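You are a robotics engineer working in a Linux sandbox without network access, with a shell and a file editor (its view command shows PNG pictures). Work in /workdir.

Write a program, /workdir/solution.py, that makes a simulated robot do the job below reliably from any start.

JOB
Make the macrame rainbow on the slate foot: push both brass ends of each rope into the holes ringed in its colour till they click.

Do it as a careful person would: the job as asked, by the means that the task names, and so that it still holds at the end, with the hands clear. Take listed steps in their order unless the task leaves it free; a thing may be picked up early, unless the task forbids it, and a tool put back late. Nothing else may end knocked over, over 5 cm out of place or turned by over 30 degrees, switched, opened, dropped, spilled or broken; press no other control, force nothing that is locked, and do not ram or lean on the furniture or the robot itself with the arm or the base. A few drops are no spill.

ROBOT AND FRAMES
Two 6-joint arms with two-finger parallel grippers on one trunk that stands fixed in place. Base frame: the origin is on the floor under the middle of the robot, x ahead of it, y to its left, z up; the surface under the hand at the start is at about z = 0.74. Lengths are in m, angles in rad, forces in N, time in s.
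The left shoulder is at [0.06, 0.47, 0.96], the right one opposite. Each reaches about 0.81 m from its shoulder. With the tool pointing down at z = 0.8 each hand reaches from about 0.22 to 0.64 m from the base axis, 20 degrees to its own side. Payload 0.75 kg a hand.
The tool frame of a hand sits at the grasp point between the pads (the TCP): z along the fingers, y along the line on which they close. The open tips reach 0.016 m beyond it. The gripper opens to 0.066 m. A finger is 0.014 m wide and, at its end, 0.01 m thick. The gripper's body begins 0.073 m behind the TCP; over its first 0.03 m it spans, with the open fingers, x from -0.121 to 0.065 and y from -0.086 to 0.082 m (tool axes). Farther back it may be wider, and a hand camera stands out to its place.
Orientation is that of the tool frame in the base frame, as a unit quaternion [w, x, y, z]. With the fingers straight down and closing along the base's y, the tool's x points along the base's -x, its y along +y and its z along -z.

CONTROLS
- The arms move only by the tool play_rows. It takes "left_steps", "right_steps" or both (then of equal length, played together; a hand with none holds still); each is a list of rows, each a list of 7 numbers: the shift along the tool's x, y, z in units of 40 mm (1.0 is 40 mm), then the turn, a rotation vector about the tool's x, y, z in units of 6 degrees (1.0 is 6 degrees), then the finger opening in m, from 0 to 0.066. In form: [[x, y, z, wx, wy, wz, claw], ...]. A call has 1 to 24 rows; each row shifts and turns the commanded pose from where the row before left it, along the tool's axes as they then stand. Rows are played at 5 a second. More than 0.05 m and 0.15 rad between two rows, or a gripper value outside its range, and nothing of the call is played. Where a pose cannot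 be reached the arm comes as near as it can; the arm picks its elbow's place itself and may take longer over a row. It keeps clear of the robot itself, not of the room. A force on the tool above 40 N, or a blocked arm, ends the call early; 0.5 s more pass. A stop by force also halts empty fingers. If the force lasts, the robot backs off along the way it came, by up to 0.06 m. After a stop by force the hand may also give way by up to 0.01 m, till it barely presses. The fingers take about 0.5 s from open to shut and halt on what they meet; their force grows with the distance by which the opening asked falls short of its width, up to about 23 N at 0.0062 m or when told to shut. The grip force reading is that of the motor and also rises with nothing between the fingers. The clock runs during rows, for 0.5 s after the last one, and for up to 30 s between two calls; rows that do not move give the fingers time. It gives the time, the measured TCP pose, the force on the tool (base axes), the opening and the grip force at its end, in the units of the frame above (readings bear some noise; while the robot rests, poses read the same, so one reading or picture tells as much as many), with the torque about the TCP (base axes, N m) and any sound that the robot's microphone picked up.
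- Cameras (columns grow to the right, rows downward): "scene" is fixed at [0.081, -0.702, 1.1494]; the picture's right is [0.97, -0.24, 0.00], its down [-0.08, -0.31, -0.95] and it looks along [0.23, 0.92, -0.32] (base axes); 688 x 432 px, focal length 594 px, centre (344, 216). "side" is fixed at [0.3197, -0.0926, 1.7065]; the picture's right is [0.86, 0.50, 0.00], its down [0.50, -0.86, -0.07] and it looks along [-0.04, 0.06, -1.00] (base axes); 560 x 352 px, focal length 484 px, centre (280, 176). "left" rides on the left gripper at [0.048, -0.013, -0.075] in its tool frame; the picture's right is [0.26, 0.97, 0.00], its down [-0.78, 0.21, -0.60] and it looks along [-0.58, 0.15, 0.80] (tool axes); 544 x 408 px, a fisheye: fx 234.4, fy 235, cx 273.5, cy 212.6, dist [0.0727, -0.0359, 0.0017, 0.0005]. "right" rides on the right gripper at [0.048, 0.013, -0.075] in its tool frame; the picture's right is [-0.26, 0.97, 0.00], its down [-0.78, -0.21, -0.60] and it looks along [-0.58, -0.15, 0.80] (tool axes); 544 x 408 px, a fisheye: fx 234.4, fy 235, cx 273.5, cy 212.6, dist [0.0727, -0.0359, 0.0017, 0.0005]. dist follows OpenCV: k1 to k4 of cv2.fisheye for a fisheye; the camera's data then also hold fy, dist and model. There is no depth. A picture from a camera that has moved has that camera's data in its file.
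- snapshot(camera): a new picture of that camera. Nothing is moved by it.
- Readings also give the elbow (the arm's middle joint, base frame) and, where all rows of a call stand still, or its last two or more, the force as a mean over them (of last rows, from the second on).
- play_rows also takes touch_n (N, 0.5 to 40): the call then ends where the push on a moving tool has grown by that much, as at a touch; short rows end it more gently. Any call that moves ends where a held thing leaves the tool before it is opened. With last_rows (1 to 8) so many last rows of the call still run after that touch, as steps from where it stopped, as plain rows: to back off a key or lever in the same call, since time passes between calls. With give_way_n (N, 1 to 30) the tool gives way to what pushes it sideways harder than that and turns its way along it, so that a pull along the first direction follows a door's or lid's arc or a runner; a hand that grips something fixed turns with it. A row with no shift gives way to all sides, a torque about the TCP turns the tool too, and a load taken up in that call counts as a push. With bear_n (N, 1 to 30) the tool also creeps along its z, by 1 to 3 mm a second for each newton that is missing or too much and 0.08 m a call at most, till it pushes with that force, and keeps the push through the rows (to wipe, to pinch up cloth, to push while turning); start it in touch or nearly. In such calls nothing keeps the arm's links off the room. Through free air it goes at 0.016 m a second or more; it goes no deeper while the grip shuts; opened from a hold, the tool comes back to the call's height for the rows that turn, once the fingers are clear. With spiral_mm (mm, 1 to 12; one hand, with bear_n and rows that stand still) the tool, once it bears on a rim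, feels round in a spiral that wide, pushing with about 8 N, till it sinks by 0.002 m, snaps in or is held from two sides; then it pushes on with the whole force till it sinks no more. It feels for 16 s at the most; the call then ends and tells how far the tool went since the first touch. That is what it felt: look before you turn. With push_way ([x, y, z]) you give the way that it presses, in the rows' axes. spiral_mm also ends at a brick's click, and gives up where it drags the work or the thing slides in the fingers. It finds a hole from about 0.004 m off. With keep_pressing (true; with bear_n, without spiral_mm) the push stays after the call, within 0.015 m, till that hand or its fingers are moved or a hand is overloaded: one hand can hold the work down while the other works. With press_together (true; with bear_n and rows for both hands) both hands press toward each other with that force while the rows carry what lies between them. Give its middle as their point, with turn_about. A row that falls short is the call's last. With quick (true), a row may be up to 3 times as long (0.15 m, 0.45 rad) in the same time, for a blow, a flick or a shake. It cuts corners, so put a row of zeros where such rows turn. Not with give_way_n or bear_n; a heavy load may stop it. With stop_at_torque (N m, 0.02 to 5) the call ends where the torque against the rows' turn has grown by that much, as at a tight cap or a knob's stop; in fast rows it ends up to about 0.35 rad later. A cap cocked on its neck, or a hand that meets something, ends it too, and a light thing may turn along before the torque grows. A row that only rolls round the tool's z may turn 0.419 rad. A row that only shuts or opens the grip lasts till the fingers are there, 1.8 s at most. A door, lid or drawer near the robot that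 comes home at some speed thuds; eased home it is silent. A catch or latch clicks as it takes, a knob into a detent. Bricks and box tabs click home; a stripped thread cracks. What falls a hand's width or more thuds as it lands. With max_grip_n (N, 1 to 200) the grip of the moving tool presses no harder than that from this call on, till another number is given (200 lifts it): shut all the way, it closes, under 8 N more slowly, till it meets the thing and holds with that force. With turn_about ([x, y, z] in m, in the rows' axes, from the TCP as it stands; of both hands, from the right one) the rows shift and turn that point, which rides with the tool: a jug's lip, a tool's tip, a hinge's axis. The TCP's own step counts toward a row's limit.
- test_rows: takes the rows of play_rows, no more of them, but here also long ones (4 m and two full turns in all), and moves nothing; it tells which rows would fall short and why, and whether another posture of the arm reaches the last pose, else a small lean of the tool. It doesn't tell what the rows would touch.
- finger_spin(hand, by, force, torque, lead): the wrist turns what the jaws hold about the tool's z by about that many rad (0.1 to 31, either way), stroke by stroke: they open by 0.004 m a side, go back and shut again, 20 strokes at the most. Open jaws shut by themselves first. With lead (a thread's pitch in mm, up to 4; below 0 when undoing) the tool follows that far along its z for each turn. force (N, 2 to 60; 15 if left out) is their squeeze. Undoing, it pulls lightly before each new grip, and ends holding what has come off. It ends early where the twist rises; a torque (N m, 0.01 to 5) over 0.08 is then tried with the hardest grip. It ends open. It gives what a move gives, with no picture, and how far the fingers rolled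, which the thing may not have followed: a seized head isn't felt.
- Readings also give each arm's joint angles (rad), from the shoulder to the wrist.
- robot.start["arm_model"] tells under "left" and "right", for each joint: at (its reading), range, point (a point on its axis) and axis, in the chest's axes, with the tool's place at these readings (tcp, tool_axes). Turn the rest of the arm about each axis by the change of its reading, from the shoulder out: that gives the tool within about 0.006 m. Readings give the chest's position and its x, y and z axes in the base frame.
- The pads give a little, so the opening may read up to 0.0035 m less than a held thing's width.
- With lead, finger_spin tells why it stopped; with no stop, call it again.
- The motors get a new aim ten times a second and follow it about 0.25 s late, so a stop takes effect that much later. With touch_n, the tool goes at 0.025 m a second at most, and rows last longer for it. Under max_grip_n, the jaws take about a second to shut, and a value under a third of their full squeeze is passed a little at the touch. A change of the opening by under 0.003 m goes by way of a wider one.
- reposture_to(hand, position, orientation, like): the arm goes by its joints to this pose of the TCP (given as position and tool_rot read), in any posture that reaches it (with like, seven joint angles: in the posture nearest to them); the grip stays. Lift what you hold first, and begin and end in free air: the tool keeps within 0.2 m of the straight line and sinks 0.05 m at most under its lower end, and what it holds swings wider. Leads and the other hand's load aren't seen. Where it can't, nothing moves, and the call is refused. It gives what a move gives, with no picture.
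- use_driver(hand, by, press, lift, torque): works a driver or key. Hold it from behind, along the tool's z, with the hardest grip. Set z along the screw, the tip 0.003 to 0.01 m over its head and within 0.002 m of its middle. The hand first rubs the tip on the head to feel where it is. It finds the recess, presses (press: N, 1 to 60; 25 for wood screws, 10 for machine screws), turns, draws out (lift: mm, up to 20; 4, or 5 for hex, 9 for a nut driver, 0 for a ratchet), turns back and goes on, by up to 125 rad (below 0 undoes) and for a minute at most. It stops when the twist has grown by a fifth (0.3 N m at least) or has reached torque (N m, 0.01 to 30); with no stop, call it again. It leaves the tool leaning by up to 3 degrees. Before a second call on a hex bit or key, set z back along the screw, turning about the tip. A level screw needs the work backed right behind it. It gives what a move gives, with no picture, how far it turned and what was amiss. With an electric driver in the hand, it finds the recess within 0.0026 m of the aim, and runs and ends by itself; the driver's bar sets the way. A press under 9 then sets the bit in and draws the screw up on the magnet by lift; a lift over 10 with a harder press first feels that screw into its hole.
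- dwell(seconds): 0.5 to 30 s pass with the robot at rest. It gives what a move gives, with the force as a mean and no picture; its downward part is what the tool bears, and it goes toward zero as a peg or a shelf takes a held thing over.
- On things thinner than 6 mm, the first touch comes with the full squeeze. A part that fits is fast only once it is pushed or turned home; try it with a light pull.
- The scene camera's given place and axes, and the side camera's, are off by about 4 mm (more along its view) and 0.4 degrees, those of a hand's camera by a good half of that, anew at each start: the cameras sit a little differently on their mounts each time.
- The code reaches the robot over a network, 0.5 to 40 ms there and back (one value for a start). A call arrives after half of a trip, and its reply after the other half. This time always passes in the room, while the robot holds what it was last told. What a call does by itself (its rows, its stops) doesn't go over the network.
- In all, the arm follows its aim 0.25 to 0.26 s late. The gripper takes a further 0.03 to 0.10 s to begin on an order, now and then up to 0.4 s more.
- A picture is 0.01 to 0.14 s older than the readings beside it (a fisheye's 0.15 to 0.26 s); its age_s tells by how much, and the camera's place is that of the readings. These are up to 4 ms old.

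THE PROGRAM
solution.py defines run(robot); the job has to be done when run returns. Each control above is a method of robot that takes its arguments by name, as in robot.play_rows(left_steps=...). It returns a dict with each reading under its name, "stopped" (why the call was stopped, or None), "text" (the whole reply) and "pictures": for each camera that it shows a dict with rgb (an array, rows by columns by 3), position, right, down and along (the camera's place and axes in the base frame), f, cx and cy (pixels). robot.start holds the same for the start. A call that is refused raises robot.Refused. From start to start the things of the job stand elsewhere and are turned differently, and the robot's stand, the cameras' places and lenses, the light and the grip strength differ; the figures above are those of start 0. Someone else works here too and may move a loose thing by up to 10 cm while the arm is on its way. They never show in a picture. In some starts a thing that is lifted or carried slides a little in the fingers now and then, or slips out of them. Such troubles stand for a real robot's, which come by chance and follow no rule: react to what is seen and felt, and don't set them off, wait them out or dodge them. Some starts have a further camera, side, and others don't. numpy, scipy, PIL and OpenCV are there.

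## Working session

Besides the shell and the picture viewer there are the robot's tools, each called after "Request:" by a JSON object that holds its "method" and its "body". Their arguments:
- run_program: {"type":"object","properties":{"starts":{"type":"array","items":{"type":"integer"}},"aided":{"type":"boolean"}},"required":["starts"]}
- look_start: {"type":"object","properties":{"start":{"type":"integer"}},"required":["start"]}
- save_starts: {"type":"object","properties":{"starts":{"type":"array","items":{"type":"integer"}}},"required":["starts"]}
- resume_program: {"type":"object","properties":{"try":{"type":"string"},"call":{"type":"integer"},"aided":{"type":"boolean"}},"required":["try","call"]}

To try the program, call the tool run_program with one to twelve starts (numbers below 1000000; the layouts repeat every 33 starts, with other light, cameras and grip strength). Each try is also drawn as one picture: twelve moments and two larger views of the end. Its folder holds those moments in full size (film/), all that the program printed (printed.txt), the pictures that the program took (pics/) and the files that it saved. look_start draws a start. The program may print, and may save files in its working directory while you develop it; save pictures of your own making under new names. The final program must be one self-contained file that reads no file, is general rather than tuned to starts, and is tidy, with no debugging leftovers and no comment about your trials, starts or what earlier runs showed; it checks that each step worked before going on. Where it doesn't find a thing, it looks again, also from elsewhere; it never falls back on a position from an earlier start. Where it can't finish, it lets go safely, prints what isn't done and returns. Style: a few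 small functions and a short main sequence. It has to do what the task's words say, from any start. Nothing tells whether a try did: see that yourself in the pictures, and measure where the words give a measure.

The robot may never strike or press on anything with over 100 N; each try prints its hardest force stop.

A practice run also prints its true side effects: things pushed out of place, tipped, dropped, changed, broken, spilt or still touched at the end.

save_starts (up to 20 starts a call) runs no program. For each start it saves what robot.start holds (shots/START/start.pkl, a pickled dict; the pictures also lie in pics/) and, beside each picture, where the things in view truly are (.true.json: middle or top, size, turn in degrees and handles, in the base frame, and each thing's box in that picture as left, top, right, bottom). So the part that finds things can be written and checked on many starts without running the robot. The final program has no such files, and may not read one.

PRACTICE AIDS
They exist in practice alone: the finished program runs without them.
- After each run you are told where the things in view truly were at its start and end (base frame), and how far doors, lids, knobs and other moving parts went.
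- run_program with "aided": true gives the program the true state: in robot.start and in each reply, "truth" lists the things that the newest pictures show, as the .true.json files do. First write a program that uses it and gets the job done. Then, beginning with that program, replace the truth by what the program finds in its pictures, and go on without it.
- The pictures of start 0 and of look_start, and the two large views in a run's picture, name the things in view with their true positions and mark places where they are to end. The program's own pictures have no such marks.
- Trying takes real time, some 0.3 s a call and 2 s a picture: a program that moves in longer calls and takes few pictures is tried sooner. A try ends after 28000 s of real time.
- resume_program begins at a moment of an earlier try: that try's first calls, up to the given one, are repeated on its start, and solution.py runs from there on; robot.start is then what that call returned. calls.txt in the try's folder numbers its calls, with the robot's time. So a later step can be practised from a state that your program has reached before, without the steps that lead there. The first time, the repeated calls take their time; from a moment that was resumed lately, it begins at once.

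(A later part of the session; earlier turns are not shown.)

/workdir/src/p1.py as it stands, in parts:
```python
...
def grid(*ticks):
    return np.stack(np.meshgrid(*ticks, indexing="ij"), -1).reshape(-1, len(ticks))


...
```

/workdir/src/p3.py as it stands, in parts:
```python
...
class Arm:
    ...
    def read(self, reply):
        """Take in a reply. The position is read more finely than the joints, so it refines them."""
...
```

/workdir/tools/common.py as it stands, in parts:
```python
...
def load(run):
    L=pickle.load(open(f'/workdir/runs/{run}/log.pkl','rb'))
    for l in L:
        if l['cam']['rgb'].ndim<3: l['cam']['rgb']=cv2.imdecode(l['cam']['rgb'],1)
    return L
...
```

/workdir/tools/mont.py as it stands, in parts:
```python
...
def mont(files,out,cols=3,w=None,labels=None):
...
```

```bash
cd /workdir && cat src/p3.py
```

```text
# ---------------------------------------------------------------- keeping clear

def box_points(low, high):
    return grid(*(np.linspace(a, b, int((b - a) / 0.016) + 2) for a, b in zip(low, high)))


# The gripper's rail, camera, bracket and wrist motor, in the tool frame.
HAND_BODY = np.vstack([box_points(*box) for box in (
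    ((-0.038, -0.08, -0.108), (0.028, 0.08, -0.073)), ((0.042, 0.002, -0.1), (0.065, 0.024, -0.08)),
    ((-0.121, -0.025, -0.135), (-0.06, 0.025, -0.09)), ((-0.04, -0.04, -0.23), (0.04, 0.04, -0.13)))])
CARD_SIZE = (0.049, 0.1, 0.126)  # half width, half length, height
SIGHT_LINE = unit(np.array([-0.12, -0.12, 1]))
PLATFORM, PLATFORM_HALF = np.array([-0.1, 0, 0.807]), np.array([0.275, 0.8, 0.043])


def box_distance(points, half):
    beyond = abs(points) - half
    return np.linalg.norm(np.maximum(beyond, 0), axis=1) + np.minimum(beyond.max(1), 0)


def hand_points(opening):
    return np.vstack([finger_points(opening, -1), finger_points(opening, 1), HAND_BODY])


def find_card(views):
    """The pose of the folded card: its roof looks white, and the table shows all round it."""
    up, along, side = grid([0.06, 0.3, 0.55, 0.8], np.linspace(-0.094, 0.094, 5), [-1, 1]).T
    roof = np.c_[side * (1 - up) * (CARD_SIZE[0] - 0.003), along, up * CARD_SIZE[2]]
    skirt = np.vstack([grid([-0.06, 0.06], [-0.09, -0.03, 0.03, 0.09], [0]), grid([-0.04, 0.04], [-0.11, 0.11], [0])])
    places = grid(np.arange(0.25, 0.68, 0.006), np.arange(-0.45, 0.45, 0.006), [TABLE])
    places = places[sum(view.shows("white", places + 0.02 * Z) - view.shows("wood", places + 0.02 * Z)
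                        for view in views) > 0.5]
    best = (0.6, None)
    for yaw in np.radians(np.arange(-45, 46, 5)) if len(places) else ():
        axes = turn(Z * yaw)
        white, seen = (sum(view.shows(material, places[:, None] + roof @ axes.T) for view in views).sum(1)
                       for material in ("white", "anything"))
        table = np.max([view.shows("wood", places[:, None] + skirt @ axes.T) for view in views], 0).mean(1)
        match = white / (seen + 10) + 0.5 * table
        if match.max() > best[0]:
            best = (match.max(), pose(places[match.argmax()], axes))
    return best[1]


def find_ropes(views):
    """Places over the table that look like rope or brass in two views and like something else in none."""
    cells = grid(np.arange(0.14, 0.66, 0.004), np.arange(-0.5, 0.22, 0.004), TABLE + np.arange(0.006, 0.17, 0.005))
    votes = np.zeros(len(cells))
    for view in views:
        coloured = sum(view.like[colour] for colour in HOLE_OFFSET)
        pixels = view.pixels(cells)
        keep = sample(view.like["anything"] - coloured, pixels) < 0.6
        cells, votes = cells[keep], (votes + (sample(coloured, pixels) > 0.4))[keep]
    return cells[votes >= 2]


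class Room:
    """What the hand has to keep clear of: table, platform, foot, card and the plugs already seated."""

    def __init__(self, calibration):
        self.calibration, self.card = calibration, None
        self.seated = {colour: set() for colour in HOLE_OFFSET}

    def hole(self, colour, side):
        return to_world(self.calibration.foot(), side * HOLE_OFFSET[colour] * Y)

    def gaps(self, points):
        """Distances of points from the table, and from everything else."""
        on_foot = to_local(self.calibration.foot(), points)
        gaps = [box_distance(on_foot + FOOT_HALF[2] * Z, FOOT_HALF), box_distance(points - PLATFORM, PLATFORM_HALF)]
        if self.card is not None:
            x, y, z = abs(to_local(self.card, points)).T
            roof = (x * CARD_SIZE[2] + (z - CARD_SIZE[2]) * CARD_SIZE[0]) / np.hypot(CARD_SIZE[0], CARD_SIZE[2])
            gaps.append(np.max([roof, y - CARD_SIZE[1], z - CARD_SIZE[2]], 0) - 0.008)
        for colour, sides in self.seated.items():
            for side in sides:
                x, y, z = (on_foot - side * HOLE_OFFSET[colour] * Y).T
                gaps.append(np.hypot(np.hypot(x, y), np.maximum(z - 0.035, 0)) - FERRULE_RADIUS)
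        return points[:, 2] - TABLE, np.min(gaps, 0)

    def clearance(self, tools, opening):
        points = hand_points(opening)
        return min(np.min(self.gaps(to_world(tool, points))) for tool in tools)

    def leeway(self, tool, opening):
        """Like clearance, but also from the space that the arches take up."""
        points = to_world(tool, hand_points(opening))
        arches = box_distance(to_local(self.calibration.foot(), points), np.array([0.02, 0.1, 0.14]))
        return min(np.min(self.gaps(points)), arches.min() if any(self.seated.values()) else 1)


# ---------------------------------------------------------------- the arm

class Trouble(Exception):
    """A step did not work; the hand lets go and the plug is tried afresh."""


def quaternion(tool):
    return np.roll(Rotation.from_matrix(tool[:3, :3]).as_quat(), 1).tolist()


def shifted(tool, shift):
    return pose(tool[:3, 3] + shift, tool[:3, :3])


def rows_between(start, end, opening, step=0.02):
    """Rows for play_rows that lead straight from one commanded pose to another."""
    shift, rotation = np.split(twist_between(start, end), 2)
    count = int(max(np.linalg.norm(shift) / step, np.linalg.norm(rotation) / 0.1)) + 1
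    return [[*(shift @ turn(rotation * k / count) / count / 0.04), *(np.degrees(rotation) / count / 6), opening]
            for k in range(count)]


def park_left_hand(robot):
    w, *xyz = robot.start["left_tool_rot"]
    start = pose(robot.start["left_position"], Rotation.from_quat([*xyz, w]).as_matrix())
    rows = rows_between(start, pose((0.3, 0.45, 1.1), start[:3, :3]), WIDE_OPEN, 0.035)
    robot.play_rows(left_steps=np.array(rows).tolist())


class Arm:
    """The right arm. Poses are true ones; commands and readings pass through the calibration.

    Each joint trails its command by its sag, and by its friction in the way it last moved.
    """
    FRICTION = np.array([4, 11, 7.5, 3, 3, 4.5]) / 1000
    NEAR_ENOUGH = np.array([0.7, 0.8, 1, 2, 2, 4]) / 1000

    def __init__(self, robot):
        self.robot, self.opening, self.heard = robot, WIDE_OPEN, ""
        self.read(robot.start)
        picture = robot.start["pictures"]["right"]
        axes = Rotation.from_matrix(np.column_stack([picture[way] for way in ("right", "down", "along")]))
        self.calibration = Calibration(np.linalg.solve(forward(self.q), pose(picture["position"], axes.as_matrix())))
        self.room = Room(self.calibration)
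        self.command, self.sag, self.strain, self.friction = self.q, np.zeros(6), np.zeros(6), self.FRICTION

    def read(self, reply):
        """Take in a reply. The position is read more finely than the joints, so it refines them."""
        q = np.delete(reply["right_joint angles"], 2)
        jacobian = slopes(lambda at: forward(at)[:3, 3], q)
        self.q = q + np.linalg.pinv(jacobian) @ (reply["right_position"] - forward(q)[:3, 3])
        self.width, self.force = reply["right_opening"], np.array(reply["right_ft_force"])
        self.heard += str(reply.get("heard") or "")
        return reply

    @property
    def tool(self):
        return self.calibration.hand(self.q)

    @property
    def wrist(self):
        return 1 if self.q[4] > 0 else -1

    def joints(self, tool):
        q = self.calibration.joints_for(tool, self.wrist)
        if q is None:
            raise Trouble("out of reach")
        return q

    def look(self):
        reply = self.robot.snapshot(camera="right")
        view = View(reply["pictures"]["right"], self.calibration.seat(), max(self.width, 0))
        self.calibration.moved_to(self.q)
        view.pose = self.tool @ self.calibration.seat()
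        if self.width > WIDE_OPEN - 0.001 and not self.calibration.seat_known():
            self.calibration.sight_fingers(view)
        view.rings = self.calibration.sight_foot(view) if self.calibration.foot_known() else np.zeros(6)
        return view

    def aim(self, q):
        self.strain = np.clip(self.strain + (q - self.command) / self.friction, -1, 1)
        self.command = q

    def play(self, stops=(), still=2, step=0.02, **options):
        """Lead the command straight through these joint angles, then rest."""
        rows = []
        for q in stops:
            rows += rows_between(forward(self.command), forward(q), self.opening, step)
            self.aim(q)
        rows += [[0, 0, 0, 0, 0, 0, self.opening]] * still
        for first in range(0, len(rows), 24):
            reply = self.robot.play_rows(right_steps=np.array(rows[first:first + 24], float).tolist(), **options)
            if self.read(reply)["stopped"] or "out of reach" in reply["text"]:
                self.relax()
                raise Trouble("the arm fell short: " + (reply["stopped"] or "out of reach"))

    def set_joints(self, q):
        tool = forward(q)
        reply = self.robot.reposture_to(hand="right", position=tool[:3, 3].tolist(), orientation=quaternion(tool),
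                                        like=np.insert(q, 2, 0).tolist())
        self.aim(q)
        return self.read(reply)

    def relax(self):
        """Put the command where the arm is, which takes all load off the hand."""
        self.set_joints(self.q + self.sag)
        self.strain = np.zeros(6)

    def follow(self, path):
        """Pass through these joint angles in free air."""
        for goal in path:
            goal = goal + self.sag + np.sign(goal - self.q) * self.friction
            for q in np.linspace(self.command, goal, int(np.abs(goal - self.command).max() / 1.2) + 2)[1:]:
                stopped = self.set_joints(q)["stopped"]
                if stopped:
                    self.relax()
                    raise Trouble("the arm was stopped: " + stopped)
        self.play(still=1)
        self.sag = self.command - self.q - self.strain * self.friction

    def grip(self, opening):
        self.opening = opening
        self.play(still=3)

    def glide(self, tool, step=0.02):
        """Move straight to a pose. Joints that turn back are first led across their friction."""
        miss = self.joints(tool) - self.q
        moving = abs(miss) > self.NEAR_ENOUGH
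        taut = self.command + moving * (np.sign(miss) - self.strain) * self.friction
        self.play([taut, taut + moving * miss], step=step)

    def settle(self, tool, tolerance=0.0006):
        """Close in on a pose in free air, learning the friction from the joints that turn back."""
        for attempt in range(7):
            before = self.strain
            self.glide(tool, 0.008)
            if attempt:
                short = (self.joints(tool) - self.q) * (self.strain - before) / 2
                self.friction = np.clip(self.friction + 0.3 * short, 0.5 * self.FRICTION, 1.7 * self.FRICTION)
            if np.linalg.norm(self.tool[:3, 3] - tool[:3, 3]) < tolerance:
                return

    def swing(self, tool, wrist):
        """Go to a pose by the joints: directly if the way is clear, else up, over and down."""
        goal = self.calibration.joints_for(tool, wrist)
        if goal is None:
            raise Trouble("out of reach")
        for height in (0, 0.95, 1.0, 1.05):
            stops = [self.q, self.raised(self.tool, self.wrist, height), self.raised(tool, wrist, height), goal]
            if all(q is not None for q in stops) and self.path_is_clear(stops):
                return self.follow([q for q, after in zip(stops[1:], stops[2:])
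                                    if min(np.abs(q - after).max(), np.abs(q - self.q).max()) > 0.02] + [goal])
        raise Trouble("no clear way for the hand")

    def raised(self, tool, wrist, height):
        """Joints for this pose lifted to a height, drawn towards the shoulder as far as reach needs."""
        lift, inward = max(height - tool[2, 3], 0) * Z, unit((SHOULDER - tool[:3, 3]) * (1, 1, 0))
        options = (self.calibration.joints_for(shifted(tool, lift + d * inward), wrist) for d in np.arange(0, 0.2, 0.02))
        return next((q for q in options if q is not None), None)

    def path_is_clear(self, stops):
        for first, second in zip(stops, stops[1:]):
            shares = np.linspace(0, 1, int(np.abs(second - first).max() / 0.08) + 3)
            gaps = np.array([self.room.leeway(self.calibration.hand(first + s * (second - first)), self.width)
                             for s in shares])
            if gaps.min() < min(gaps[0], gaps[-1], 0.027) - 0.002:
                return False
        return True

    def choose_wrist(self, tools, wrists=(1, -1)):
        """The wrist's bend that reaches all these poses well and lies nearest, or None."""
        options = []
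        for wrist in wrists:
            path = [self.calibration.joints_for(tool, wrist) for tool in tools]
            if all(q is not None and abs(q[4]) > 0.25 and np.all((q > JOINT_LOW + 0.08) & (q < JOINT_HIGH - 0.08))
                   for q in path) and np.ptp(path, axis=0).max() < 1.2:
                options.append((np.abs(path[0] - self.q).max(), wrist))
        return min(options)[1] if options else None

    def view_of(self, target, heading, tilt, distance):
        """Look at a place, leaning towards the shoulder as far as reach needs; None if the hand cannot get there."""
        for lean in np.arange(0, 0.8, 0.1):
            axes = turn(lean * unit(np.cross(target - SHOULDER, Z))) @ leaning(np.radians(heading), np.radians(tilt))
            tool = pose(target - axes @ (self.calibration.mount[:3, 3] + distance * SIGHT_LINE), axes)
            wrist = self.choose_wrist([tool])
            if wrist and self.room.leeway(tool, self.opening) > 0.03:
                self.swing(tool, wrist)
                return self.look()
        return None
```

```bash
cd /workdir && cat src/p4.py; cat dev/dbg.py
```

```text
# ---------------------------------------------------------------- planning

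RELEASE_OPENING = 0.02


def ideal_hold(angle):
    """A plug in the tool frame, gripped behind the ferrule's middle, its pin at an angle to the fingers."""
    axis = np.array([np.sin(angle), 0, np.cos(angle)])
    return Plug(np.array([0.002, 0, 0.01]) + 0.0025 * axis, axis)


def holding(plug, sideways, held):
    """The tool pose that puts the held plug in another's place, the fingers closing along `sideways`."""
    return plug.frame(sideways) @ np.linalg.inv(held.frame(Y))


def over_hole(hole, heading, held, height):
    return holding(Plug(hole + (height + PIN_TIP) * Z, -Z), turn(Z * heading) @ Y, held)


def best_heading(arm, hole, held):
    """From which direction the hand best puts the held plug in a hole, and what speaks against it."""
    options = []
    for off_square in np.radians(np.arange(-40, 41, 4)):
        heading = arm.calibration.x[-1] + off_square
        tools = [over_hole(hole, heading, held, height) for height in (-0.014, 0.02)]
        if arm.choose_wrist(tools):
            gap = arm.room.clearance(tools, RELEASE_OPENING)
            stretch = np.linalg.norm(to_world(tools[0], -HAND * Z) - SHOULDER)
            if gap > 0.001:
                options.append((abs(off_square) + 200 * max(0.006 - gap, 0) + 30 * max(stretch - 0.575, 0), heading))
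    return min(options, default=(np.inf, None))


def grasps(arm, plug, ropes):
    """Ways to grip a plug as (cost, tool pose, opening), the best first."""
    others = cKDTree(np.vstack([ropes[plug.distance(ropes, 0.03) > 0.0115], np.zeros(3)]))
    across = plug.frame(unit(np.cross(plug.axis, (0.1, 0.2, 1))))[:3, :3]
    options = []
    for angle, roll, opening in grid(np.radians([46, 54, 62]), np.radians(np.arange(0, 360, 5)), [0.023, 0.03]):
        tool = holding(plug, across @ (np.cos(roll), np.sin(roll), 0), ideal_hold(angle))
        if tool[2, 2] > -0.15:
            continue
        fingers = np.vstack([finger_points(opening, side) for side in (-1, 1)])
        shallow = max(TABLE + 0.0005 - to_world(tool, fingers)[:, 2].min(), 0) / -tool[2, 2]
        tool = tool @ pose(-shallow * Z)
        way_in = [tool @ pose(-back * Z) for back in (0, 0.015, 0.035, 0.06)]
        if shallow > 0.0045 or not arm.choose_wrist(way_in):
            continue
        tips, body = (np.vstack([to_world(t, points) for t in way_in]) for points in (fingers, HAND_BODY))
        gap = min(arm.room.gaps(tips)[1].min(), np.min(arm.room.gaps(body)) - 0.006)
        if gap > 0.001:
            crowding = [np.maximum(0.006 - others.query(points, distance_upper_bound=0.01)[0], 0) for points in (tips, body)]
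            cost = (200 * shallow + 150 * max(0.008 - gap, 0) + 150 * crowding[0].max() + 3 * crowding[0].sum()
                    + 60 * crowding[1].max() + (np.radians(62) - angle) + 40 * (0.03 - opening))
            options.append((cost, tool, opening))
    return sorted(options, key=lambda option: option[0])


def leash_path(arm, q, held, goal):
    """Joint angles that take a plug whose rope is already fast to a tool pose by the short way, or None."""
    start = arm.calibration.hand(q)
    first, last = (to_world(tool, held.centre) for tool in (start, goal))
    rotation = twist_between(start, goal)[3:]
    shares = np.linspace(0, 1, int(np.linalg.norm(rotation) / 0.3) + 3)
    for rise in (0.008, 0.025, 0.05):
        path = [q]
        for share in shares:
            axes = start[:3, :3] @ turn(share * rotation)
            centre = first + share * (last - first)
            centre[2] = max(first[2], last[2]) + rise
            options = [arm.calibration.joints_for(pose(centre - axes @ held.centre, axes), wrist) for wrist in (1, -1)]
            options = [option for option in options if option is not None and np.abs(option - path[-1]).max() < 1]
            if not options:
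                break
            path.append(min(options, key=lambda option: np.abs(option - path[-1]).max()))
        else:
            if arm.room.clearance([arm.calibration.hand(q) for q in path[1:]], 0.015) > 0.004:
                return path[1:]
    return None


def plan_grasp(arm, plugs, ropes):
    """The best plug, grasp and hole as (plug, tool pose, opening, wrist, side of the foot), or None."""
    options = [(cost + 3 * (1 - plug.score), plug, tool, opening)
               for plug in plugs for cost, tool, opening in grasps(arm, plug, ropes)[:25]]
    for _, plug, tool, opening in sorted(options, key=lambda option: option[0]):
        held, taken = plug.seen_from(tool), arm.room.seated[plug.colour]
        side = -min(taken) if taken else first_side(plug, tool, ropes)
        hole = arm.room.hole(plug.colour, side)
        heading = best_heading(arm, hole, held)[1]
        if heading is None:
            continue
        for wrist in (arm.wrist, -arm.wrist):
            if arm.choose_wrist([tool, tool @ pose(-0.06 * Z)], [wrist]) and (not taken or leash_path(
                    arm, arm.calibration.joints_for(tool, wrist), held, over_hole(hole, heading, held, 0.012))):
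                return plug, tool, opening, wrist, side
    return None


def first_side(plug, tool, ropes):
    """The hole for a rope's first end, so that its other end hangs towards the middle of the foot."""
    others = [p for p in plug.mates]
    return -1 if others and to_local(tool, others[0].centre)[1] > 0 else 1


# ---------------------------------------------------------------- the steps

def survey_foot(arm):
    """Find the foot and the card beside it."""
    for x, y, heading, tilt in ((0.48, -0.08, 0, 12), (0.48, -0.2, 10, 25), (0.5, 0.05, 30, 30), (0.4, -0.1, 0, 0)):
        view = arm.view_of(np.array([x, y, TABLE]), heading, tilt, 0.33)
        place, match = search_foot(view) if view else (None, 0)
        if match > 0.2:
            arm.calibration.place_foot(place)
            if np.sum(arm.calibration.sight_foot(view) > 10) >= 4:
                break
    else:
        raise Trouble("the foot was not found")
    beside = to_world(arm.calibration.foot(), 0.16 * Y - 0.03 * X)
    views = [view] + [arm.view_of(beside, *sight) for sight in ((20, 20, 0.3), (90, 20, 0.3))]
    arm.room.card = find_card([view for view in views if view])


def survey_rope(arm, colour):
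    """Views of a rope from several sides."""
    foot = arm.calibration.foot()
    if arm.room.seated[colour]:
        target = to_world(foot, np.array([-0.04, 0, 0]))
        sights = ((0, 0, 0.3), (40, 40, 0.24), (-15, 40, 0.24), (10, 60, 0.22))
    else:
        view = arm.view_of(np.array([0.32, -0.08, TABLE]), 0, -5, 0.36)
        cells = grid(np.arange(0.15, 0.62, 0.004), np.arange(-0.5, 0.2, 0.004), [TABLE + 0.008])
        target = np.median(cells[view.shows(colour, cells) > 0.5], 0)
        sights = ((0, -18, 0.24), (90, -20, 0.24), (60, 20, 0.24))
    views = [arm.view_of(target, *sight) for sight in sights]
    return [view for view in views if view]


def pick_up(arm, colour):
    """Find a loose end of a rope and grip it. Returns the plug in the tool frame and its side of the foot."""
    views = survey_rope(arm, colour)
    plugs = [plug for plug in find_plugs(views) if plug.colour == colour]
    for plug in plugs:
        plug.mates = [other for other in plugs if other is not plug]
    ropes = find_ropes(views)
    plan = plan_grasp(arm, plugs, ropes)
    if plan is None:
        raise Trouble("no end of the rope can be gripped")
    plug, tool, opening, wrist, side = plan
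    held = plug.seen_from(tool)
    arm.swing(tool @ pose(-0.06 * Z), wrist)
    close = arm.look()
    plug = refine_plug(views + [close], plug, 0.002)
    if score_plugs([close], plug.centre[None], plug.axis[None], 1.5)[0] < 0.35:
        raise Trouble("the plug is not where it was seen")
    tool = holding(plug, tool[:3, 1], held)
    tool[2, 3] += max(TABLE + 0.0005 - to_world(tool, hand_points(opening))[:, 2].min(), 0)
    arm.opening = opening
    arm.settle(tool @ pose(-0.022 * Z), 0.0015)
    for _ in range(2):
        arm.glide(tool, 0.006)
    arm.grip(0)
    if not 0.0125 < arm.width < 0.0165:
        raise Trouble("the fingers did not close on the ferrule")
    return plug.seen_from(arm.tool), side


def check_hold(arm, held):
    """Look, and measure the plug between the fingers anew."""
    view = arm.look()
    if arm.width < 0.0125:
        raise Trouble("the plug slipped out of the fingers")
    return measure_held(view, arm.calibration.seat(), held)


def carry(arm, held, side):
    """Bring the held plug upright over its hole. Returns it as measured there, and the hand's heading."""
    hole = arm.room.hole(held.colour, side)
    heading = best_heading(arm, hole, held)[1]
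    if heading is None:
        raise Trouble("the hole is out of reach")
    goal = over_hole(hole, heading, held, 0.012)
    if arm.room.seated[held.colour]:
        path = leash_path(arm, arm.q, held, goal)
        if path is None:
            raise Trouble("no way to the hole")
        arm.follow(path)
    else:
        front = shifted(goal, -0.09 * arm.calibration.foot()[:3, 0])
        arm.glide(shifted(arm.tool, 0.04 * Z), 0.01)
        held = check_hold(arm, held)
        arm.follow([arm.raised(arm.tool, arm.wrist, 1.0)])
        arm.swing(shifted(front, 0.18 * Z), arm.choose_wrist([goal, front, shifted(front, 0.18 * Z)]))
        held = check_hold(arm, held)
        arm.glide(shifted(front, 0.03 * Z))
        arm.look()
        arm.glide(over_hole(arm.room.hole(held.colour, side), heading, held, 0.012), 0.012)
    return check_hold(arm, held), heading


def pin_depth(arm, held):
    return FOOT_TOP - to_world(arm.tool, held.tip())[2]


def enter_hole(arm, held, side, heading, probe):
    """Hover over the hole, a little beyond or short of it by `probe`, and lower the pin gently."""
    for _ in range(3):
        goal = over_hole(arm.room.hole(held.colour, side) + probe * turn(Z * heading) @ X, heading, held, 0.003)
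        miss = to_world(arm.tool, held.tip()) - to_world(goal, held.tip())
        if np.linalg.norm(miss * (1, 1, 0.4)) < 0.0012:
            break
        arm.settle(goal)
        held = check_hold(arm, held)
    for depth in (0.003, 0.006, 0.009, 0.009):
        arm.glide(shifted(goal, -depth * Z), 0.003)
    return held


def press(arm, held):
    """Press the pin down, rocking it if it sticks, then pull lightly. True if it clicked and holds."""
    arm.heard = ""
    for rock in (0, 5, -10, 10, -5):
        rows = [[0, 0, 0, 0, rock / 6 / 8 * (k < 8), 0, 0] for k in range(24)]
        arm.read(arm.robot.play_rows(right_steps=rows, bear_n=20, give_way_n=1, push_way=(-arm.tool[2, :3]).tolist(),
                                     turn_about=held.tip().tolist()))
        if "snap" in arm.heard:
            break
    arm.relax()
    arm.calibration.doubt_foot(0.002)
    pulled = shifted(arm.tool, 0.007 * Z)
    for _ in range(2):
        arm.glide(pulled, 0.004)
    arm.relax()
    return "snap" in arm.heard and pin_depth(arm, held) > 0.01


def push_home(arm, held, side, heading):
    for probe in (0, 0.0025, -0.0025, 0, 0.005, -0.005):
        held = enter_hole(arm, held, side, heading, probe)
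        if pin_depth(arm, held) > 0.003 and press(arm, held):
            return
        arm.relax()
        for _ in range(2):
            arm.glide(shifted(arm.tool, (pin_depth(arm, held) + 0.007) * Z), 0.004)
        held = check_hold(arm, held)
    raise Trouble("the pin did not go home")


def let_go(arm):
    """Open a little, back away from the plug, and open wide."""
    arm.grip(min(max(RELEASE_OPENING, arm.width + 0.004), WIDE_OPEN))
    arm.glide(arm.tool @ pose(-0.035 * Z), 0.008)
    arm.glide(shifted(arm.tool @ pose(-0.04 * Z), 0.02 * Z))
    arm.grip(WIDE_OPEN)


def run(robot):
    park_left_hand(robot)
    arm = Arm(robot)
    arm.look()
    survey_foot(arm)
    troubles = 0
    for colour in ORDER:
        while len(arm.room.seated[colour]) < 2 and troubles < 3:
            try:
                held, side = pick_up(arm, colour)
                held, heading = carry(arm, held, side)
                push_home(arm, held, side, heading)
                arm.room.seated[colour].add(side)
            except (Trouble, robot.Refused) as trouble:
                print(f"{colour} rope: {trouble}")
                troubles += 1
            if arm.opening < WIDE_OPEN:
                let_go(arm)


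# ======== debugging (never in the final program)
import pickle,time,traceback,sys
np.set_printoptions(precision=4,suppress=True,linewidth=200)
LOG=[]; G={}
ORDER=("red","yellow","blue")
class Spy:
    def __init__(s,robot): s.r=robot; s.start=robot.start; s.Refused=robot.Refused; s.t=0; s.n=0; s.truth=robot.start.get('truth')
    def __getattr__(s,k):
        f=getattr(s.r,k)
        def g(**kw):
            r=f(**kw); s.n+=1; s.t=r.get('time_s',s.t)
            if k=='snapshot': s.truth=r.get('truth')
            ex={a:b for a,b in r.items() if b and not a.startswith(('left','right_','chest','right j','text','head','time','truth','pict'))}
            if 'bear_n' in kw: print('   [%d] bear F %s z %.4f'%(s.n,r['right_ft_force'],r['right_position'][2]))
            if ex: print('   [%d %.1f %s]'%(s.n,s.t,k),str(ex)[:200])
            return r
        return g
def say(*a): r=G['robot']; print('[%d %.0fs v%d]'%(r.n,r.t,len(LOG)-1),*a)
_look=Arm.look
def look(s):
    G['arm']=s
    v=_look(s); c=s.calibration
    v.truth=s.robot.truth; v.index=len(LOG)
    cam=dict(v.picture); cam['rgb']=cv2.imencode('.png',cam['rgb'])[1]
    LOG.append(dict(cam=cam,pose=v.pose,seat=c.seat(),op=s.width,foot=c.foot(),truth=s.robot.truth,q=s.q,tool=s.tool,rings=v.rings,call=s.robot.n,t=s.robot.t,seated={k:set(x) for k,x in s.room.seated.items()},fn=[f.name for f in traceback.extract_stack()[-4:-1]]))
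    for t in v.truth or []:
        if 'slate' in t['name']: G['foot']=t
    return v
Arm.look=look
def true_plugs(views):
    ft=G['foot']; M=G['arm'].calibration.foot()@np.linalg.inv(pose(np.array(ft['centre'])+[0,0,0.016],turn(Z*np.radians((ft['yaw']+180)%180-90))))
    T={}
    for v in views:
        for t in v.truth or []:
            if 'brass' in t['name']:
                c=to_world(M,np.array(t['centre']))
                if all(np.linalg.norm(c-o[1])>0.006 for o in T.values()): T[len(T)]=(t['name'].split()[0],c,t['tilt'])
    return list(T.values())
def aided_find(views,*a,**k):
    out=[]; n=np.arange(1500); rise=1-2*(n+0.5)/1500; an=n*np.pi*(3-5**.5); W=np.c_[np.sqrt(1-rise**2)*np.cos(an),np.sqrt(1-rise**2)*np.sin(an),rise]
    room=G['arm'].room
    for col,c,tilt in true_plugs(views):
        if any(np.linalg.norm(room.hole(col,s)+0.006*Z-c)<0.008 for s in room.seated[col]): continue
        w=W[abs(abs(W[:,2])-abs(np.cos(np.radians(tilt))))<0.12]
        sc=score_plugs(views,c-0.007*w,w,3)[0]; a=w[sc.argmax()]
        p=refine_plug(views,Plug(c-0.007*a,a),0.002); e=p.centre+0.007*p.axis-c
        say('  true',col,c,tilt,'found',p.colour,'%.2f'%p.score,p.axis,'err',e*1000)
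        p.colour=col; out.append(p)
    LOG[-1]['survey']=[v.index for v in views]
    return out
if AIDED: find_plugs=aided_find
def trace(name,after):
    f=globals()[name]
    def g(*a,**k):
        t=time.time(); r=f(*a,**k); m=after(r,*a)
        if m is not None: say(name,m,'(%.1fs)'%(time.time()-t))
        return r
    globals()[name]=g
def onfoot(p): return to_local(G['arm'].calibration.foot(),p)
def _hold(r,arm,held):
    LOG[-1].update(held=(r.centre,r.axis),guess=(held.centre,held.axis))
    tip=onfoot(to_world(arm.tool,r.tip()))
    return 'c %s ang %.1f yaw %.1f fit %.2f tip %s rings %s F %s w %.4f'%((r.centre*1000).round(1),np.degrees(np.arctan2(r.axis[0],r.axis[2])),np.degrees(r.axis[1]),r.score,(tip*1000).round(1),LOG[-1]['rings'],arm.force.round(0),arm.width)
trace('check_hold',_hold)
trace('plan_grasp',lambda r,*a:'none' if r is None else '%s at %s (foot %s) ax %s z %s op %.3f wrist %d side %d held %s'%(r[0].colour,r[0].centre.round(3),onfoot(r[0].centre).round(3),r[0].axis.round(2),r[1][:3,2].round(2),r[2],r[3],r[4],(r[0].seen_from(r[1]).centre*1000).round(1)))
trace('pick_up',lambda r,arm,c:'held %s w %.4f'%((r[0].centre*1000).round(1),arm.width))
trace('survey_foot',lambda r,arm:'foot %s card %s'%(arm.calibration.x[18:],None if arm.room.card is None else arm.room.card[:2,[3,0]].T.round(2).tolist()))
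trace('carry',lambda r,arm,*a:'heading %.0f'%np.degrees(r[1]-arm.calibration.x[-1]))
trace('push_home',lambda r,*a:'OK')
trace('press',lambda r,arm,held:'%s depth %.1f'%(r,1000*pin_depth(arm,held)))
trace('enter_hole',lambda r,arm,h,s,hd,p:'probe %.1f depth %.1f tip %s'%(p*1000,1000*pin_depth(arm,r),(onfoot(to_world(arm.tool,r.tip()))*1000).round(1)))
def mtrace(name):
    f=getattr(Arm,name)
    def g(s,tool,*a,**k):
        r=f(s,tool,*a,**k); d=twist_between(tool,s.tool)
        if VERB and traceback.extract_stack()[-2].name!='settle': say('    ',name,'miss',((s.tool[:3,3]-tool[:3,3])*1000).round(1),np.degrees(d[3:]).round(1),'F',s.force.round(0))
        return r
    setattr(Arm,name,g)
VERB=True; mtrace('glide'); mtrace('settle')
trace('refine_plug',lambda r,views,p,*a:'moved %s score %.2f'%(((r.centre-p.centre)*1000).round(1),r.score) if traceback.extract_stack()[-3].name=='pick_up' else None)
def checkpoint(name):
    f=globals()[name]
    def g(arm,*a):
        d={k:v for k,v in arm.__dict__.items() if k not in('robot','room','calibration')}
        st=dict(arm=d,cal=dict(arm.calibration.__dict__),seated=arm.room.seated,card=arm.room.card,args=[x.__dict__ if isinstance(x,Plug) else x for x in a],foot=G.get('foot'),name=name)
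        for x in st['args']:
            if isinstance(x,dict): [x.pop(k,None) for k in ('fits','cov','mates')]
        pickle.dump(st,open('state_%d.pkl'%arm.robot.n,'wb')); say('== '+name,[x for x in a if isinstance(x,(str,int))])
        return f(arm,*a)
    globals()[name]=g
for n in ('pick_up','carry','push_home'): checkpoint(n)
def restore(robot,blob):
    import base64,zlib
    st=pickle.loads(zlib.decompress(base64.b64decode(blob))); arm=Arm.__new__(Arm); arm.__dict__.update(st['arm']); arm.robot=robot
    arm.calibration=Calibration(None); arm.calibration.__dict__.update(st['cal']); arm.room=Room(arm.calibration); arm.room.seated=st['seated']
    arm.room.card=st['card']; G['arm']=arm; G['foot']=st['foot']
    return arm,[Plug(x['centre'],x['axis'],x['colour'],x['score']) if isinstance(x,dict) else x for x in st['args']]
_run=run
def run(robot):
    G['robot']=Spy(robot)
    try: _run(G['robot'])
    except Exception: traceback.print_exc(file=sys.stdout)
    finally:
        pickle.dump(LOG,open('log.pkl','wb')); print('\n'*3000+'SEATED',G['arm'].room.seated)
def tru(arm,colour,side,msg=''):
    v=arm.look(); ft=G['foot']; Ft=pose(np.array(ft['centre'])+[0,0,0.016],turn(Z*np.radians((ft['yaw']+180)%180-90)))
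    T=[((to_local(Ft,np.array(t['centre']))-side*HOLE_OFFSET[colour]*Y)*1000,t['tilt']) for t in v.truth if t['name']==colour+' rope brass end']
    c,t=min(T,key=lambda t:np.linalg.norm(t[0])); say('TRUE',msg,c.round(1),'tilt',t,'foot',ft['centre'][:2],ft['yaw'],'F',arm.force.round(0),'tool',(onfoot(arm.tool[:3,3])*1000).round(1),'pitch %.1f'%np.degrees(np.arccos(-arm.tool[2,2])),arm.heard)
```

```bash
cd /workdir && sed -i "s/print('\\\\n'\*3000+'SEATED'/print('SEATED'/" dev/dbg.py && grep -n SEATED dev/dbg.py; cat tools/brief.sh tools/common.py tools/show.py; ls runs runs/024_start5 shots; ls runs/024_start5/film
```

```text
106:        pickle.dump(LOG,open('log.pkl','wb')); print('SEATED',G['arm'].room.seated)
#!/bin/bash
# key events of runs
for r in "$@"; do echo "#### $r"; grep -v "^$\|true \|glide\|settle\|refine_plug\|check_hold\|== \|push_home OK\|survey_foot\|heard" /workdir/runs/$r/printed.txt | sed -e 's/ ([0-9.]*s)$//; s/ held \[.*\]$//; s/at \[[^]]*\] //; s/ op 0/ /' | tr -s ' ' | cut -c1-150; done
import pickle,time,sys,glob,os
exec(''.join(open(f).read() for f in sorted(glob.glob('/workdir/src/p?.py'))))
sys.path.insert(0,'/workdir/tools'); from mont import mont
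np.set_printoptions(precision=3,suppress=True,linewidth=200)
def load(run):
    L=pickle.load(open(f'/workdir/runs/{run}/log.pkl','rb'))
    for l in L:
        if l['cam']['rgb'].ndim<3: l['cam']['rgb']=cv2.imdecode(l['cam']['rgb'],1)
    return L
def mkview(l):
    v=View(l['cam'],l['seat'],max(l['op'],0)); v.pose=l['pose']; return v
def truths(Ls,foot):
    """true plugs (centres in my frame) from log entries"""
    T={}; ft=None
    for l in Ls:
        for t in l['truth'] or []:
            if 'brass' in t['name']: T[(t['name'],tuple(np.round(t['centre'],2)))]=t
            if 'slate' in t['name']: ft=t
    Ft=pose(np.array(ft['centre'])+[0,0,0.016],turn(Z*np.radians((ft['yaw']+180)%180-90)))
    M=foot@np.linalg.inv(Ft)
    return [(t['name'].split()[0],to_world(M,np.array(t['centre'])),t['tilt']) for t in T.values()]
def draw(v,plugs,im=None):
    im=v.picture['rgb'][...,::-1].copy() if im is None else im
    for p in plugs:
        a,b=v.pixels(np.array([p.centre-0.013*p.axis,p.tip()])); c={'red':(0,0,255),'blue':(255,80,0),'yellow':(0,255,0)}.get(p.colour,(255,255,255))
        cv2.line(im,tuple((a*4).astype(int)),tuple((b*4).astype(int)),c,1,cv2.LINE_AA,2); cv2.circle(im,tuple((b*4).astype(int)),6,c,-1,cv2.LINE_AA,2)
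    return im
exec(open('/workdir/tools/common.py').read())
# show.py run idx,idx,... [cols] [width] [crop]
run=sys.argv[1]; L=load(run); ims=[]; idx=[int(i) for i in sys.argv[2].split(',')]
crop=len(sys.argv)>5
for i in idx:
    l=L[i]; v=mkview(l); im=l['cam']['rgb'][...,::-1].copy(); S=1
    if crop: S=4; im=cv2.resize(im,None,fx=S,fy=S,interpolation=cv2.INTER_CUBIC)
    if 'held' in l:
        p=Plug(*l['held']); px=v.project(plug_outline(p.seen_from(l['seat']))[0])
        for x,y in px: cv2.circle(im,(int((x+.5)*S),int((y+.5)*S)),1,(0,255,0),-1)
    if crop:
        P,_=foot_outline(to_local(l['foot'],l['pose'][:3,3]))
        for x,y in v.pixels(to_world(l['foot'],P[0])): cv2.circle(im,(int((x+.5)*S),int((y+.5)*S)),1,(255,255,0),-1)
        im=im[40*S:230*S,150*S:370*S]
    ims.append(im)
mont(ims,'/workdir/view/a.png',int(sys.argv[3]) if len(sys.argv)>3 else 3,int(sys.argv[4]) if len(sys.argv)>4 else 544,[str(i) for i in idx])
runs:
003_start2
004_start2
005_start2
006_start2
007_start2
008_start2
009_start2
010_start2
011_start13
011_start2
011_start5
011_start7
012_start7
013_start2
014_start2
015_start1
016_start0
017_start1
017_start10
017_start15
017_start20
017_start3
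017_start4
017_start8
017_start9
018_start2
019_start2
020_start2
021_start2
022_start2
023_start2
024_start0
024_start20
024_start5
024_start8

runs/024_start5:
calls.txt
film
film.png
log.pkl
pics
printed.txt
solution.py
state_12.pkl

shots:
0
1
10
11
12
13
14
15
16
17
18
19
2
20
21
3
4
5
6
7
8
9
00_0s.png
01_5s.png
02_11s.png
03_11s.png
04_17s.png
05_22s.png
06_29s.png
07_34s.png
08_40s.png
09_40s.png
10_47s.png
11_49s.png
```

View /workdir/start0/pics/000_scene.png

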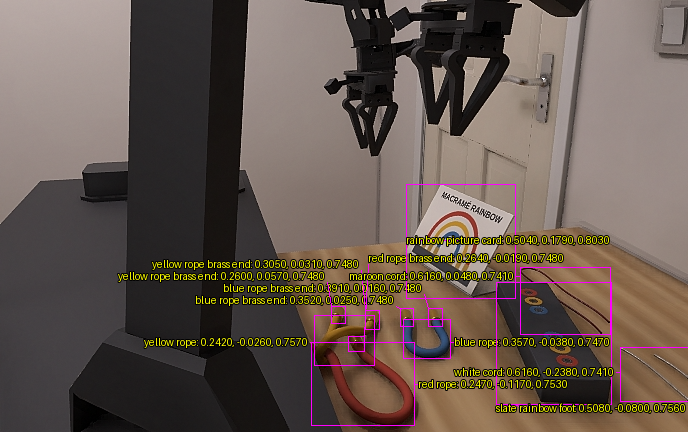

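View /workdir/start0/pics/000_side.png

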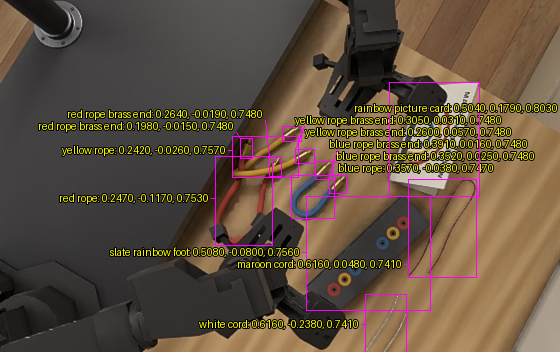

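```bash
cd /workdir && cat runs/024_start5/printed.txt | grep -v '^$' | cut -c1-220 | head -60; python tools/show.py 024_start5 4,5,6,7,8 3 544 2>&1 | tail -2
```

```text
[12 11s v3] survey_foot foot [ 0.479  -0.1394 -0.1109] card [[0.45, 0.17], [1.0, -0.09]] (13.9s)
[12 11s v3] == pick_up ['red']
[25 23s v7]   true blue [ 0.342  -0.0832  0.748 ] 90 found blue 0.64 [-0.4183  0.9077 -0.0323] err [-1.4054 -2.1041  1.0339]
[25 23s v7]   true blue [ 0.3791 -0.0665  0.748 ] 90 found blue 0.65 [-0.4118  0.9107 -0.034 ] err [-3.1117 -0.4709  1.5062]
[25 23s v7]   true yellow [0.2689 0.0413 0.748 ] 90 found yellow 0.83 [ 0.2159  0.9759 -0.0323] err [-3.0384 -4.0278  2.0437]
[25 23s v7]   true yellow [0.3079 0.033  0.748 ] 90 found yellow 0.81 [0.1954 0.9807 0.0028] err [-0.753  -1.2149 -0.6251]
[25 23s v7]   true red [0.1907 0.0089 0.748 ] 90 found red 0.77 [-0.1174  0.989  -0.0903] err [-2.9794 -2.6583  4.9801]
[25 23s v7]   true red [0.2297 0.0136 0.748 ] 90 found red 0.86 [-0.0825  0.9958 -0.0395] err [-2.5713 -4.5577  5.5135]
[25 23s v7] plan_grasp red at [0.228 0.002 0.754] (foot [-0.265  0.111 -0.018]) ax [-0.08  1.   -0.04] z [-0.5   0.4  -0.77] op 0.023 wrist 1 side 1 held [ 4.2 -0.  11.4] (1.9s)
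[31 32s v8] refine_plug moved [ 0.7  3.5 -4.7] score 0.77 (0.2s)
[38 43s v8]      settle miss [-0.1 -0.6  0.4] [ 0.1 -0.4 -0.1] F [-5. -3.  4.]
[39 45s v8]      glide miss [12.5 -0.7 15.4] [-0.2  1.7  0.3] F [ -3. -11.  21.]
[40 46s v8]      glide miss [13.   1.9 14.4] [-0.8  2.   0.1] F [ -1. -16.  35.]
red rope: the fingers did not close on the ferrule
   [42 48.6 play_rows] {'stopped': 'stopped in row 1 (right hand): the force on the tool passed its limit at 44 N (the readings are from after the stop); the commanded pose is now the measured one', 'stops so far': '1, t
   [43 49.3 reposture_to] {'stops so far': '1, the hardest at 44 N'}
Traceback (most recent call last):
  File "solution.py", line 1146, in run
    try: _run(G['robot'])
         ~~~~^^^^^^^^^^^^
  File "solution.py", line 1041, in run
    let_go(arm)
    ~~~~~~^^^^^
  File "solution.py", line 1018, in let_go
    arm.grip(min(max(RELEASE_OPENING, arm.width + 0.004), WIDE_OPEN))
    ~~~~~~~~^^^^^^^^^^^^^^^^^^^^^^^^^^^^^^^^^^^^^^^^^^^^^^^^^^^^^^^^^
  File "solution.py", line 698, in grip
    self.play(still=3)
    ~~~~~~~~~^^^^^^^^^
  File "solution.py", line 670, in play
    raise Trouble("the arm fell short: " + (reply["stopped"] or "out of reach"))
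<run_path>.Trouble: the arm fell short: stopped in row 1 (right hand): the force on the tool passed its limit at 44 N (the readings are from after the stop); the commanded pose is now the measured one
SEATED {'blue': set(), 'yellow': set(), 'red': set()}
```

View /workdir/runs/024_start5/film.png

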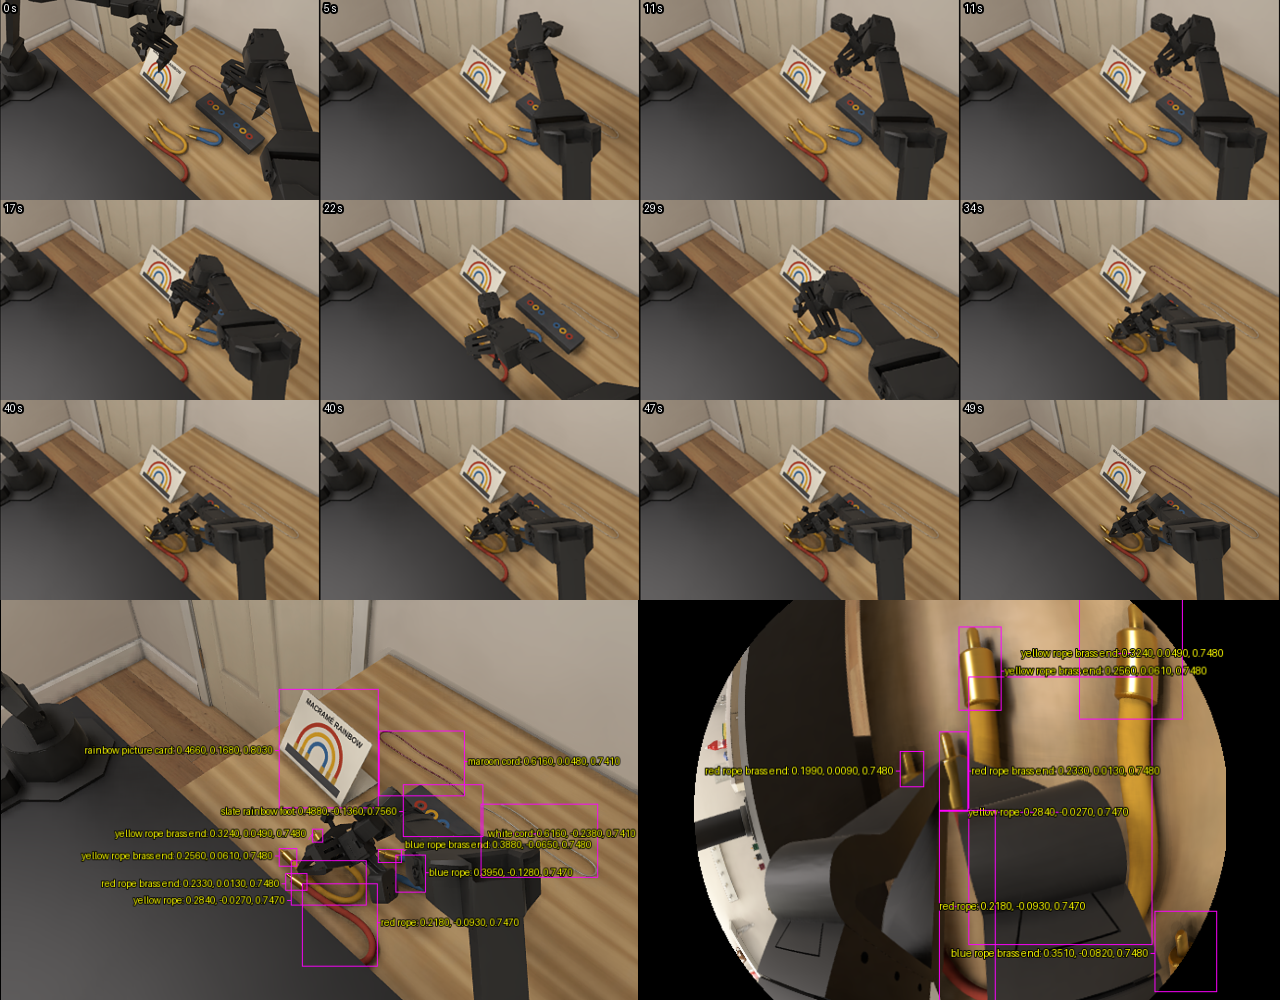

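```bash
cd /workdir && cat tools/mont.py; ls shots/0 shots/0/pics | head -30; python - <<'E'
import json,glob
d=json.load(open('/workdir/shots/0/pics/000_side.true.json'))
print(json.dumps(d)[:1500])
E
```

```text
import sys,cv2,numpy as np
def mont(files,out,cols=3,w=None,labels=None):
    ims=[cv2.imread(f) if isinstance(f,str) else f for f in files]
    if w: ims=[cv2.resize(i,(w,int(i.shape[0]*w/i.shape[1])),interpolation=cv2.INTER_AREA if w<i.shape[1] else cv2.INTER_CUBIC) for i in ims]
    H=max(i.shape[0] for i in ims);W=max(i.shape[1] for i in ims)
    rows=(len(ims)+cols-1)//cols
    o=np.zeros((rows*H,cols*W,3),np.uint8)
    for k,i in enumerate(ims):
        i=i.copy()
        l=labels[k] if labels else (files[k][-32:] if isinstance(files[k],str) else str(k))
        cv2.putText(i,l,(3,14),0,0.45,(0,255,0),1)
        o[k//cols*H:k//cols*H+i.shape[0],k%cols*W:k%cols*W+i.shape[1]]=i
    cv2.imwrite(out,o)
if __name__=='__main__':
    mont(sys.argv[4:],sys.argv[1],int(sys.argv[2]),int(sys.argv[3]) or None)
shots/0:
pics
start.pkl

shots/0/pics:
000_left.json
000_left.png
000_left.true.json
000_right.json
000_right.png
000_right.true.json
000_scene.json
000_scene.png
000_scene.true.json
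000_side.json
000_side.png
000_side.true.json
{"time_s": 0.0, "things": [{"name": "blue rope", "centre": [0.357, -0.038, 0.747], "corners": [[0.332, -0.062, 0.746], [0.369, -0.071, 0.746], [0.387, -0.001, 0.748], [0.347, 0.008, 0.748]], "top_z": 0.748, "box": [291, 175, 334, 218]}, {"name": "blue rope brass end", "centre": [0.352, 0.025, 0.748], "size": [0.015, 0.015, 0.04], "yaw": -15.0, "tilt": 90, "foot_top_z": [0.74, 0.755], "box": [315, 161, 332, 179]}, {"name": "blue rope brass end", "centre": [0.391, 0.016, 0.748], "size": [0.015, 0.015, 0.04], "yaw": 168.0, "tilt": 90, "foot_top_z": [0.74, 0.756], "box": [329, 175, 346, 193]}, {"name": "yellow rope", "centre": [0.242, -0.026, 0.757], "corners": [[0.204, -0.073, 0.763], [0.21, -0.072, 0.776], [0.296, 0.015, 0.748], [0.253, 0.041, 0.749]], "top_z": 0.782, "box": [232, 136, 298, 177]}, {"name": "yellow rope brass end", "centre": [0.26, 0.057, 0.748], "size": [0.015, 0.015, 0.04], "yaw": -114.0, "tilt": 88, "foot_top_z": [0.739, 0.756], "box": [282, 126, 301, 141]}, {"name": "yellow rope brass end", "centre": [0.305, 0.031, 0.748], "size": [0.015, 0.015, 0.04], "yaw": 157.0, "tilt": 90, "foot_top_z": [0.74, 0.756], "box": [295, 149, 314, 163]}, {"name": "red rope", "centre": [0.247, -0.117, 0.753], "corners": [[0.201, -0.032, 0.749], [0.237, -0.188, 0.753], [0.285, -0.173, 0.746], [0.263, -0.037, 0.748]], "top_z": 0.765, "box": [215, 156, 272, 245]}, {"name": "red rope brass end", "centre": [0.198, -0.015, 0.748], "size": [0.015, 0.015, 0.04], "yaw": -154.0, "tilt": 
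```

```bash
cd /workdir && cat > tools/lay.py <<'E'
exec(open('/workdir/tools/common.py').read())
import json
# rectified top views of the table from the side camera (or the scene camera)
ims=[]
for s in range(22):
    st=pickle.load(open(f'/workdir/shots/{s}/start.pkl','rb')); P=st['pictures']
    c=P['side'] if 'side' in P else P['scene']
    xs=np.arange(0.62,0.12,-0.0015); ys=np.arange(0.2,-0.35,-0.0015)
    W=grid(xs,ys,[0.748])-c['position']; d=W@np.array(c['along'])
    px=np.c_[W@np.array(c['right'])/d*c['f']+c['cx'],W@np.array(c['down'])/d*c['f']+c['cy']].reshape(len(xs),len(ys),2).astype(np.float32)
    ims.append(cv2.remap(c['rgb'][...,::-1],px,None,cv2.INTER_CUBIC))
mont(ims,'/workdir/view/a.png',6,300,[str(i) for i in range(22)])
E
python tools/lay.py
```

```text
(no output)
```

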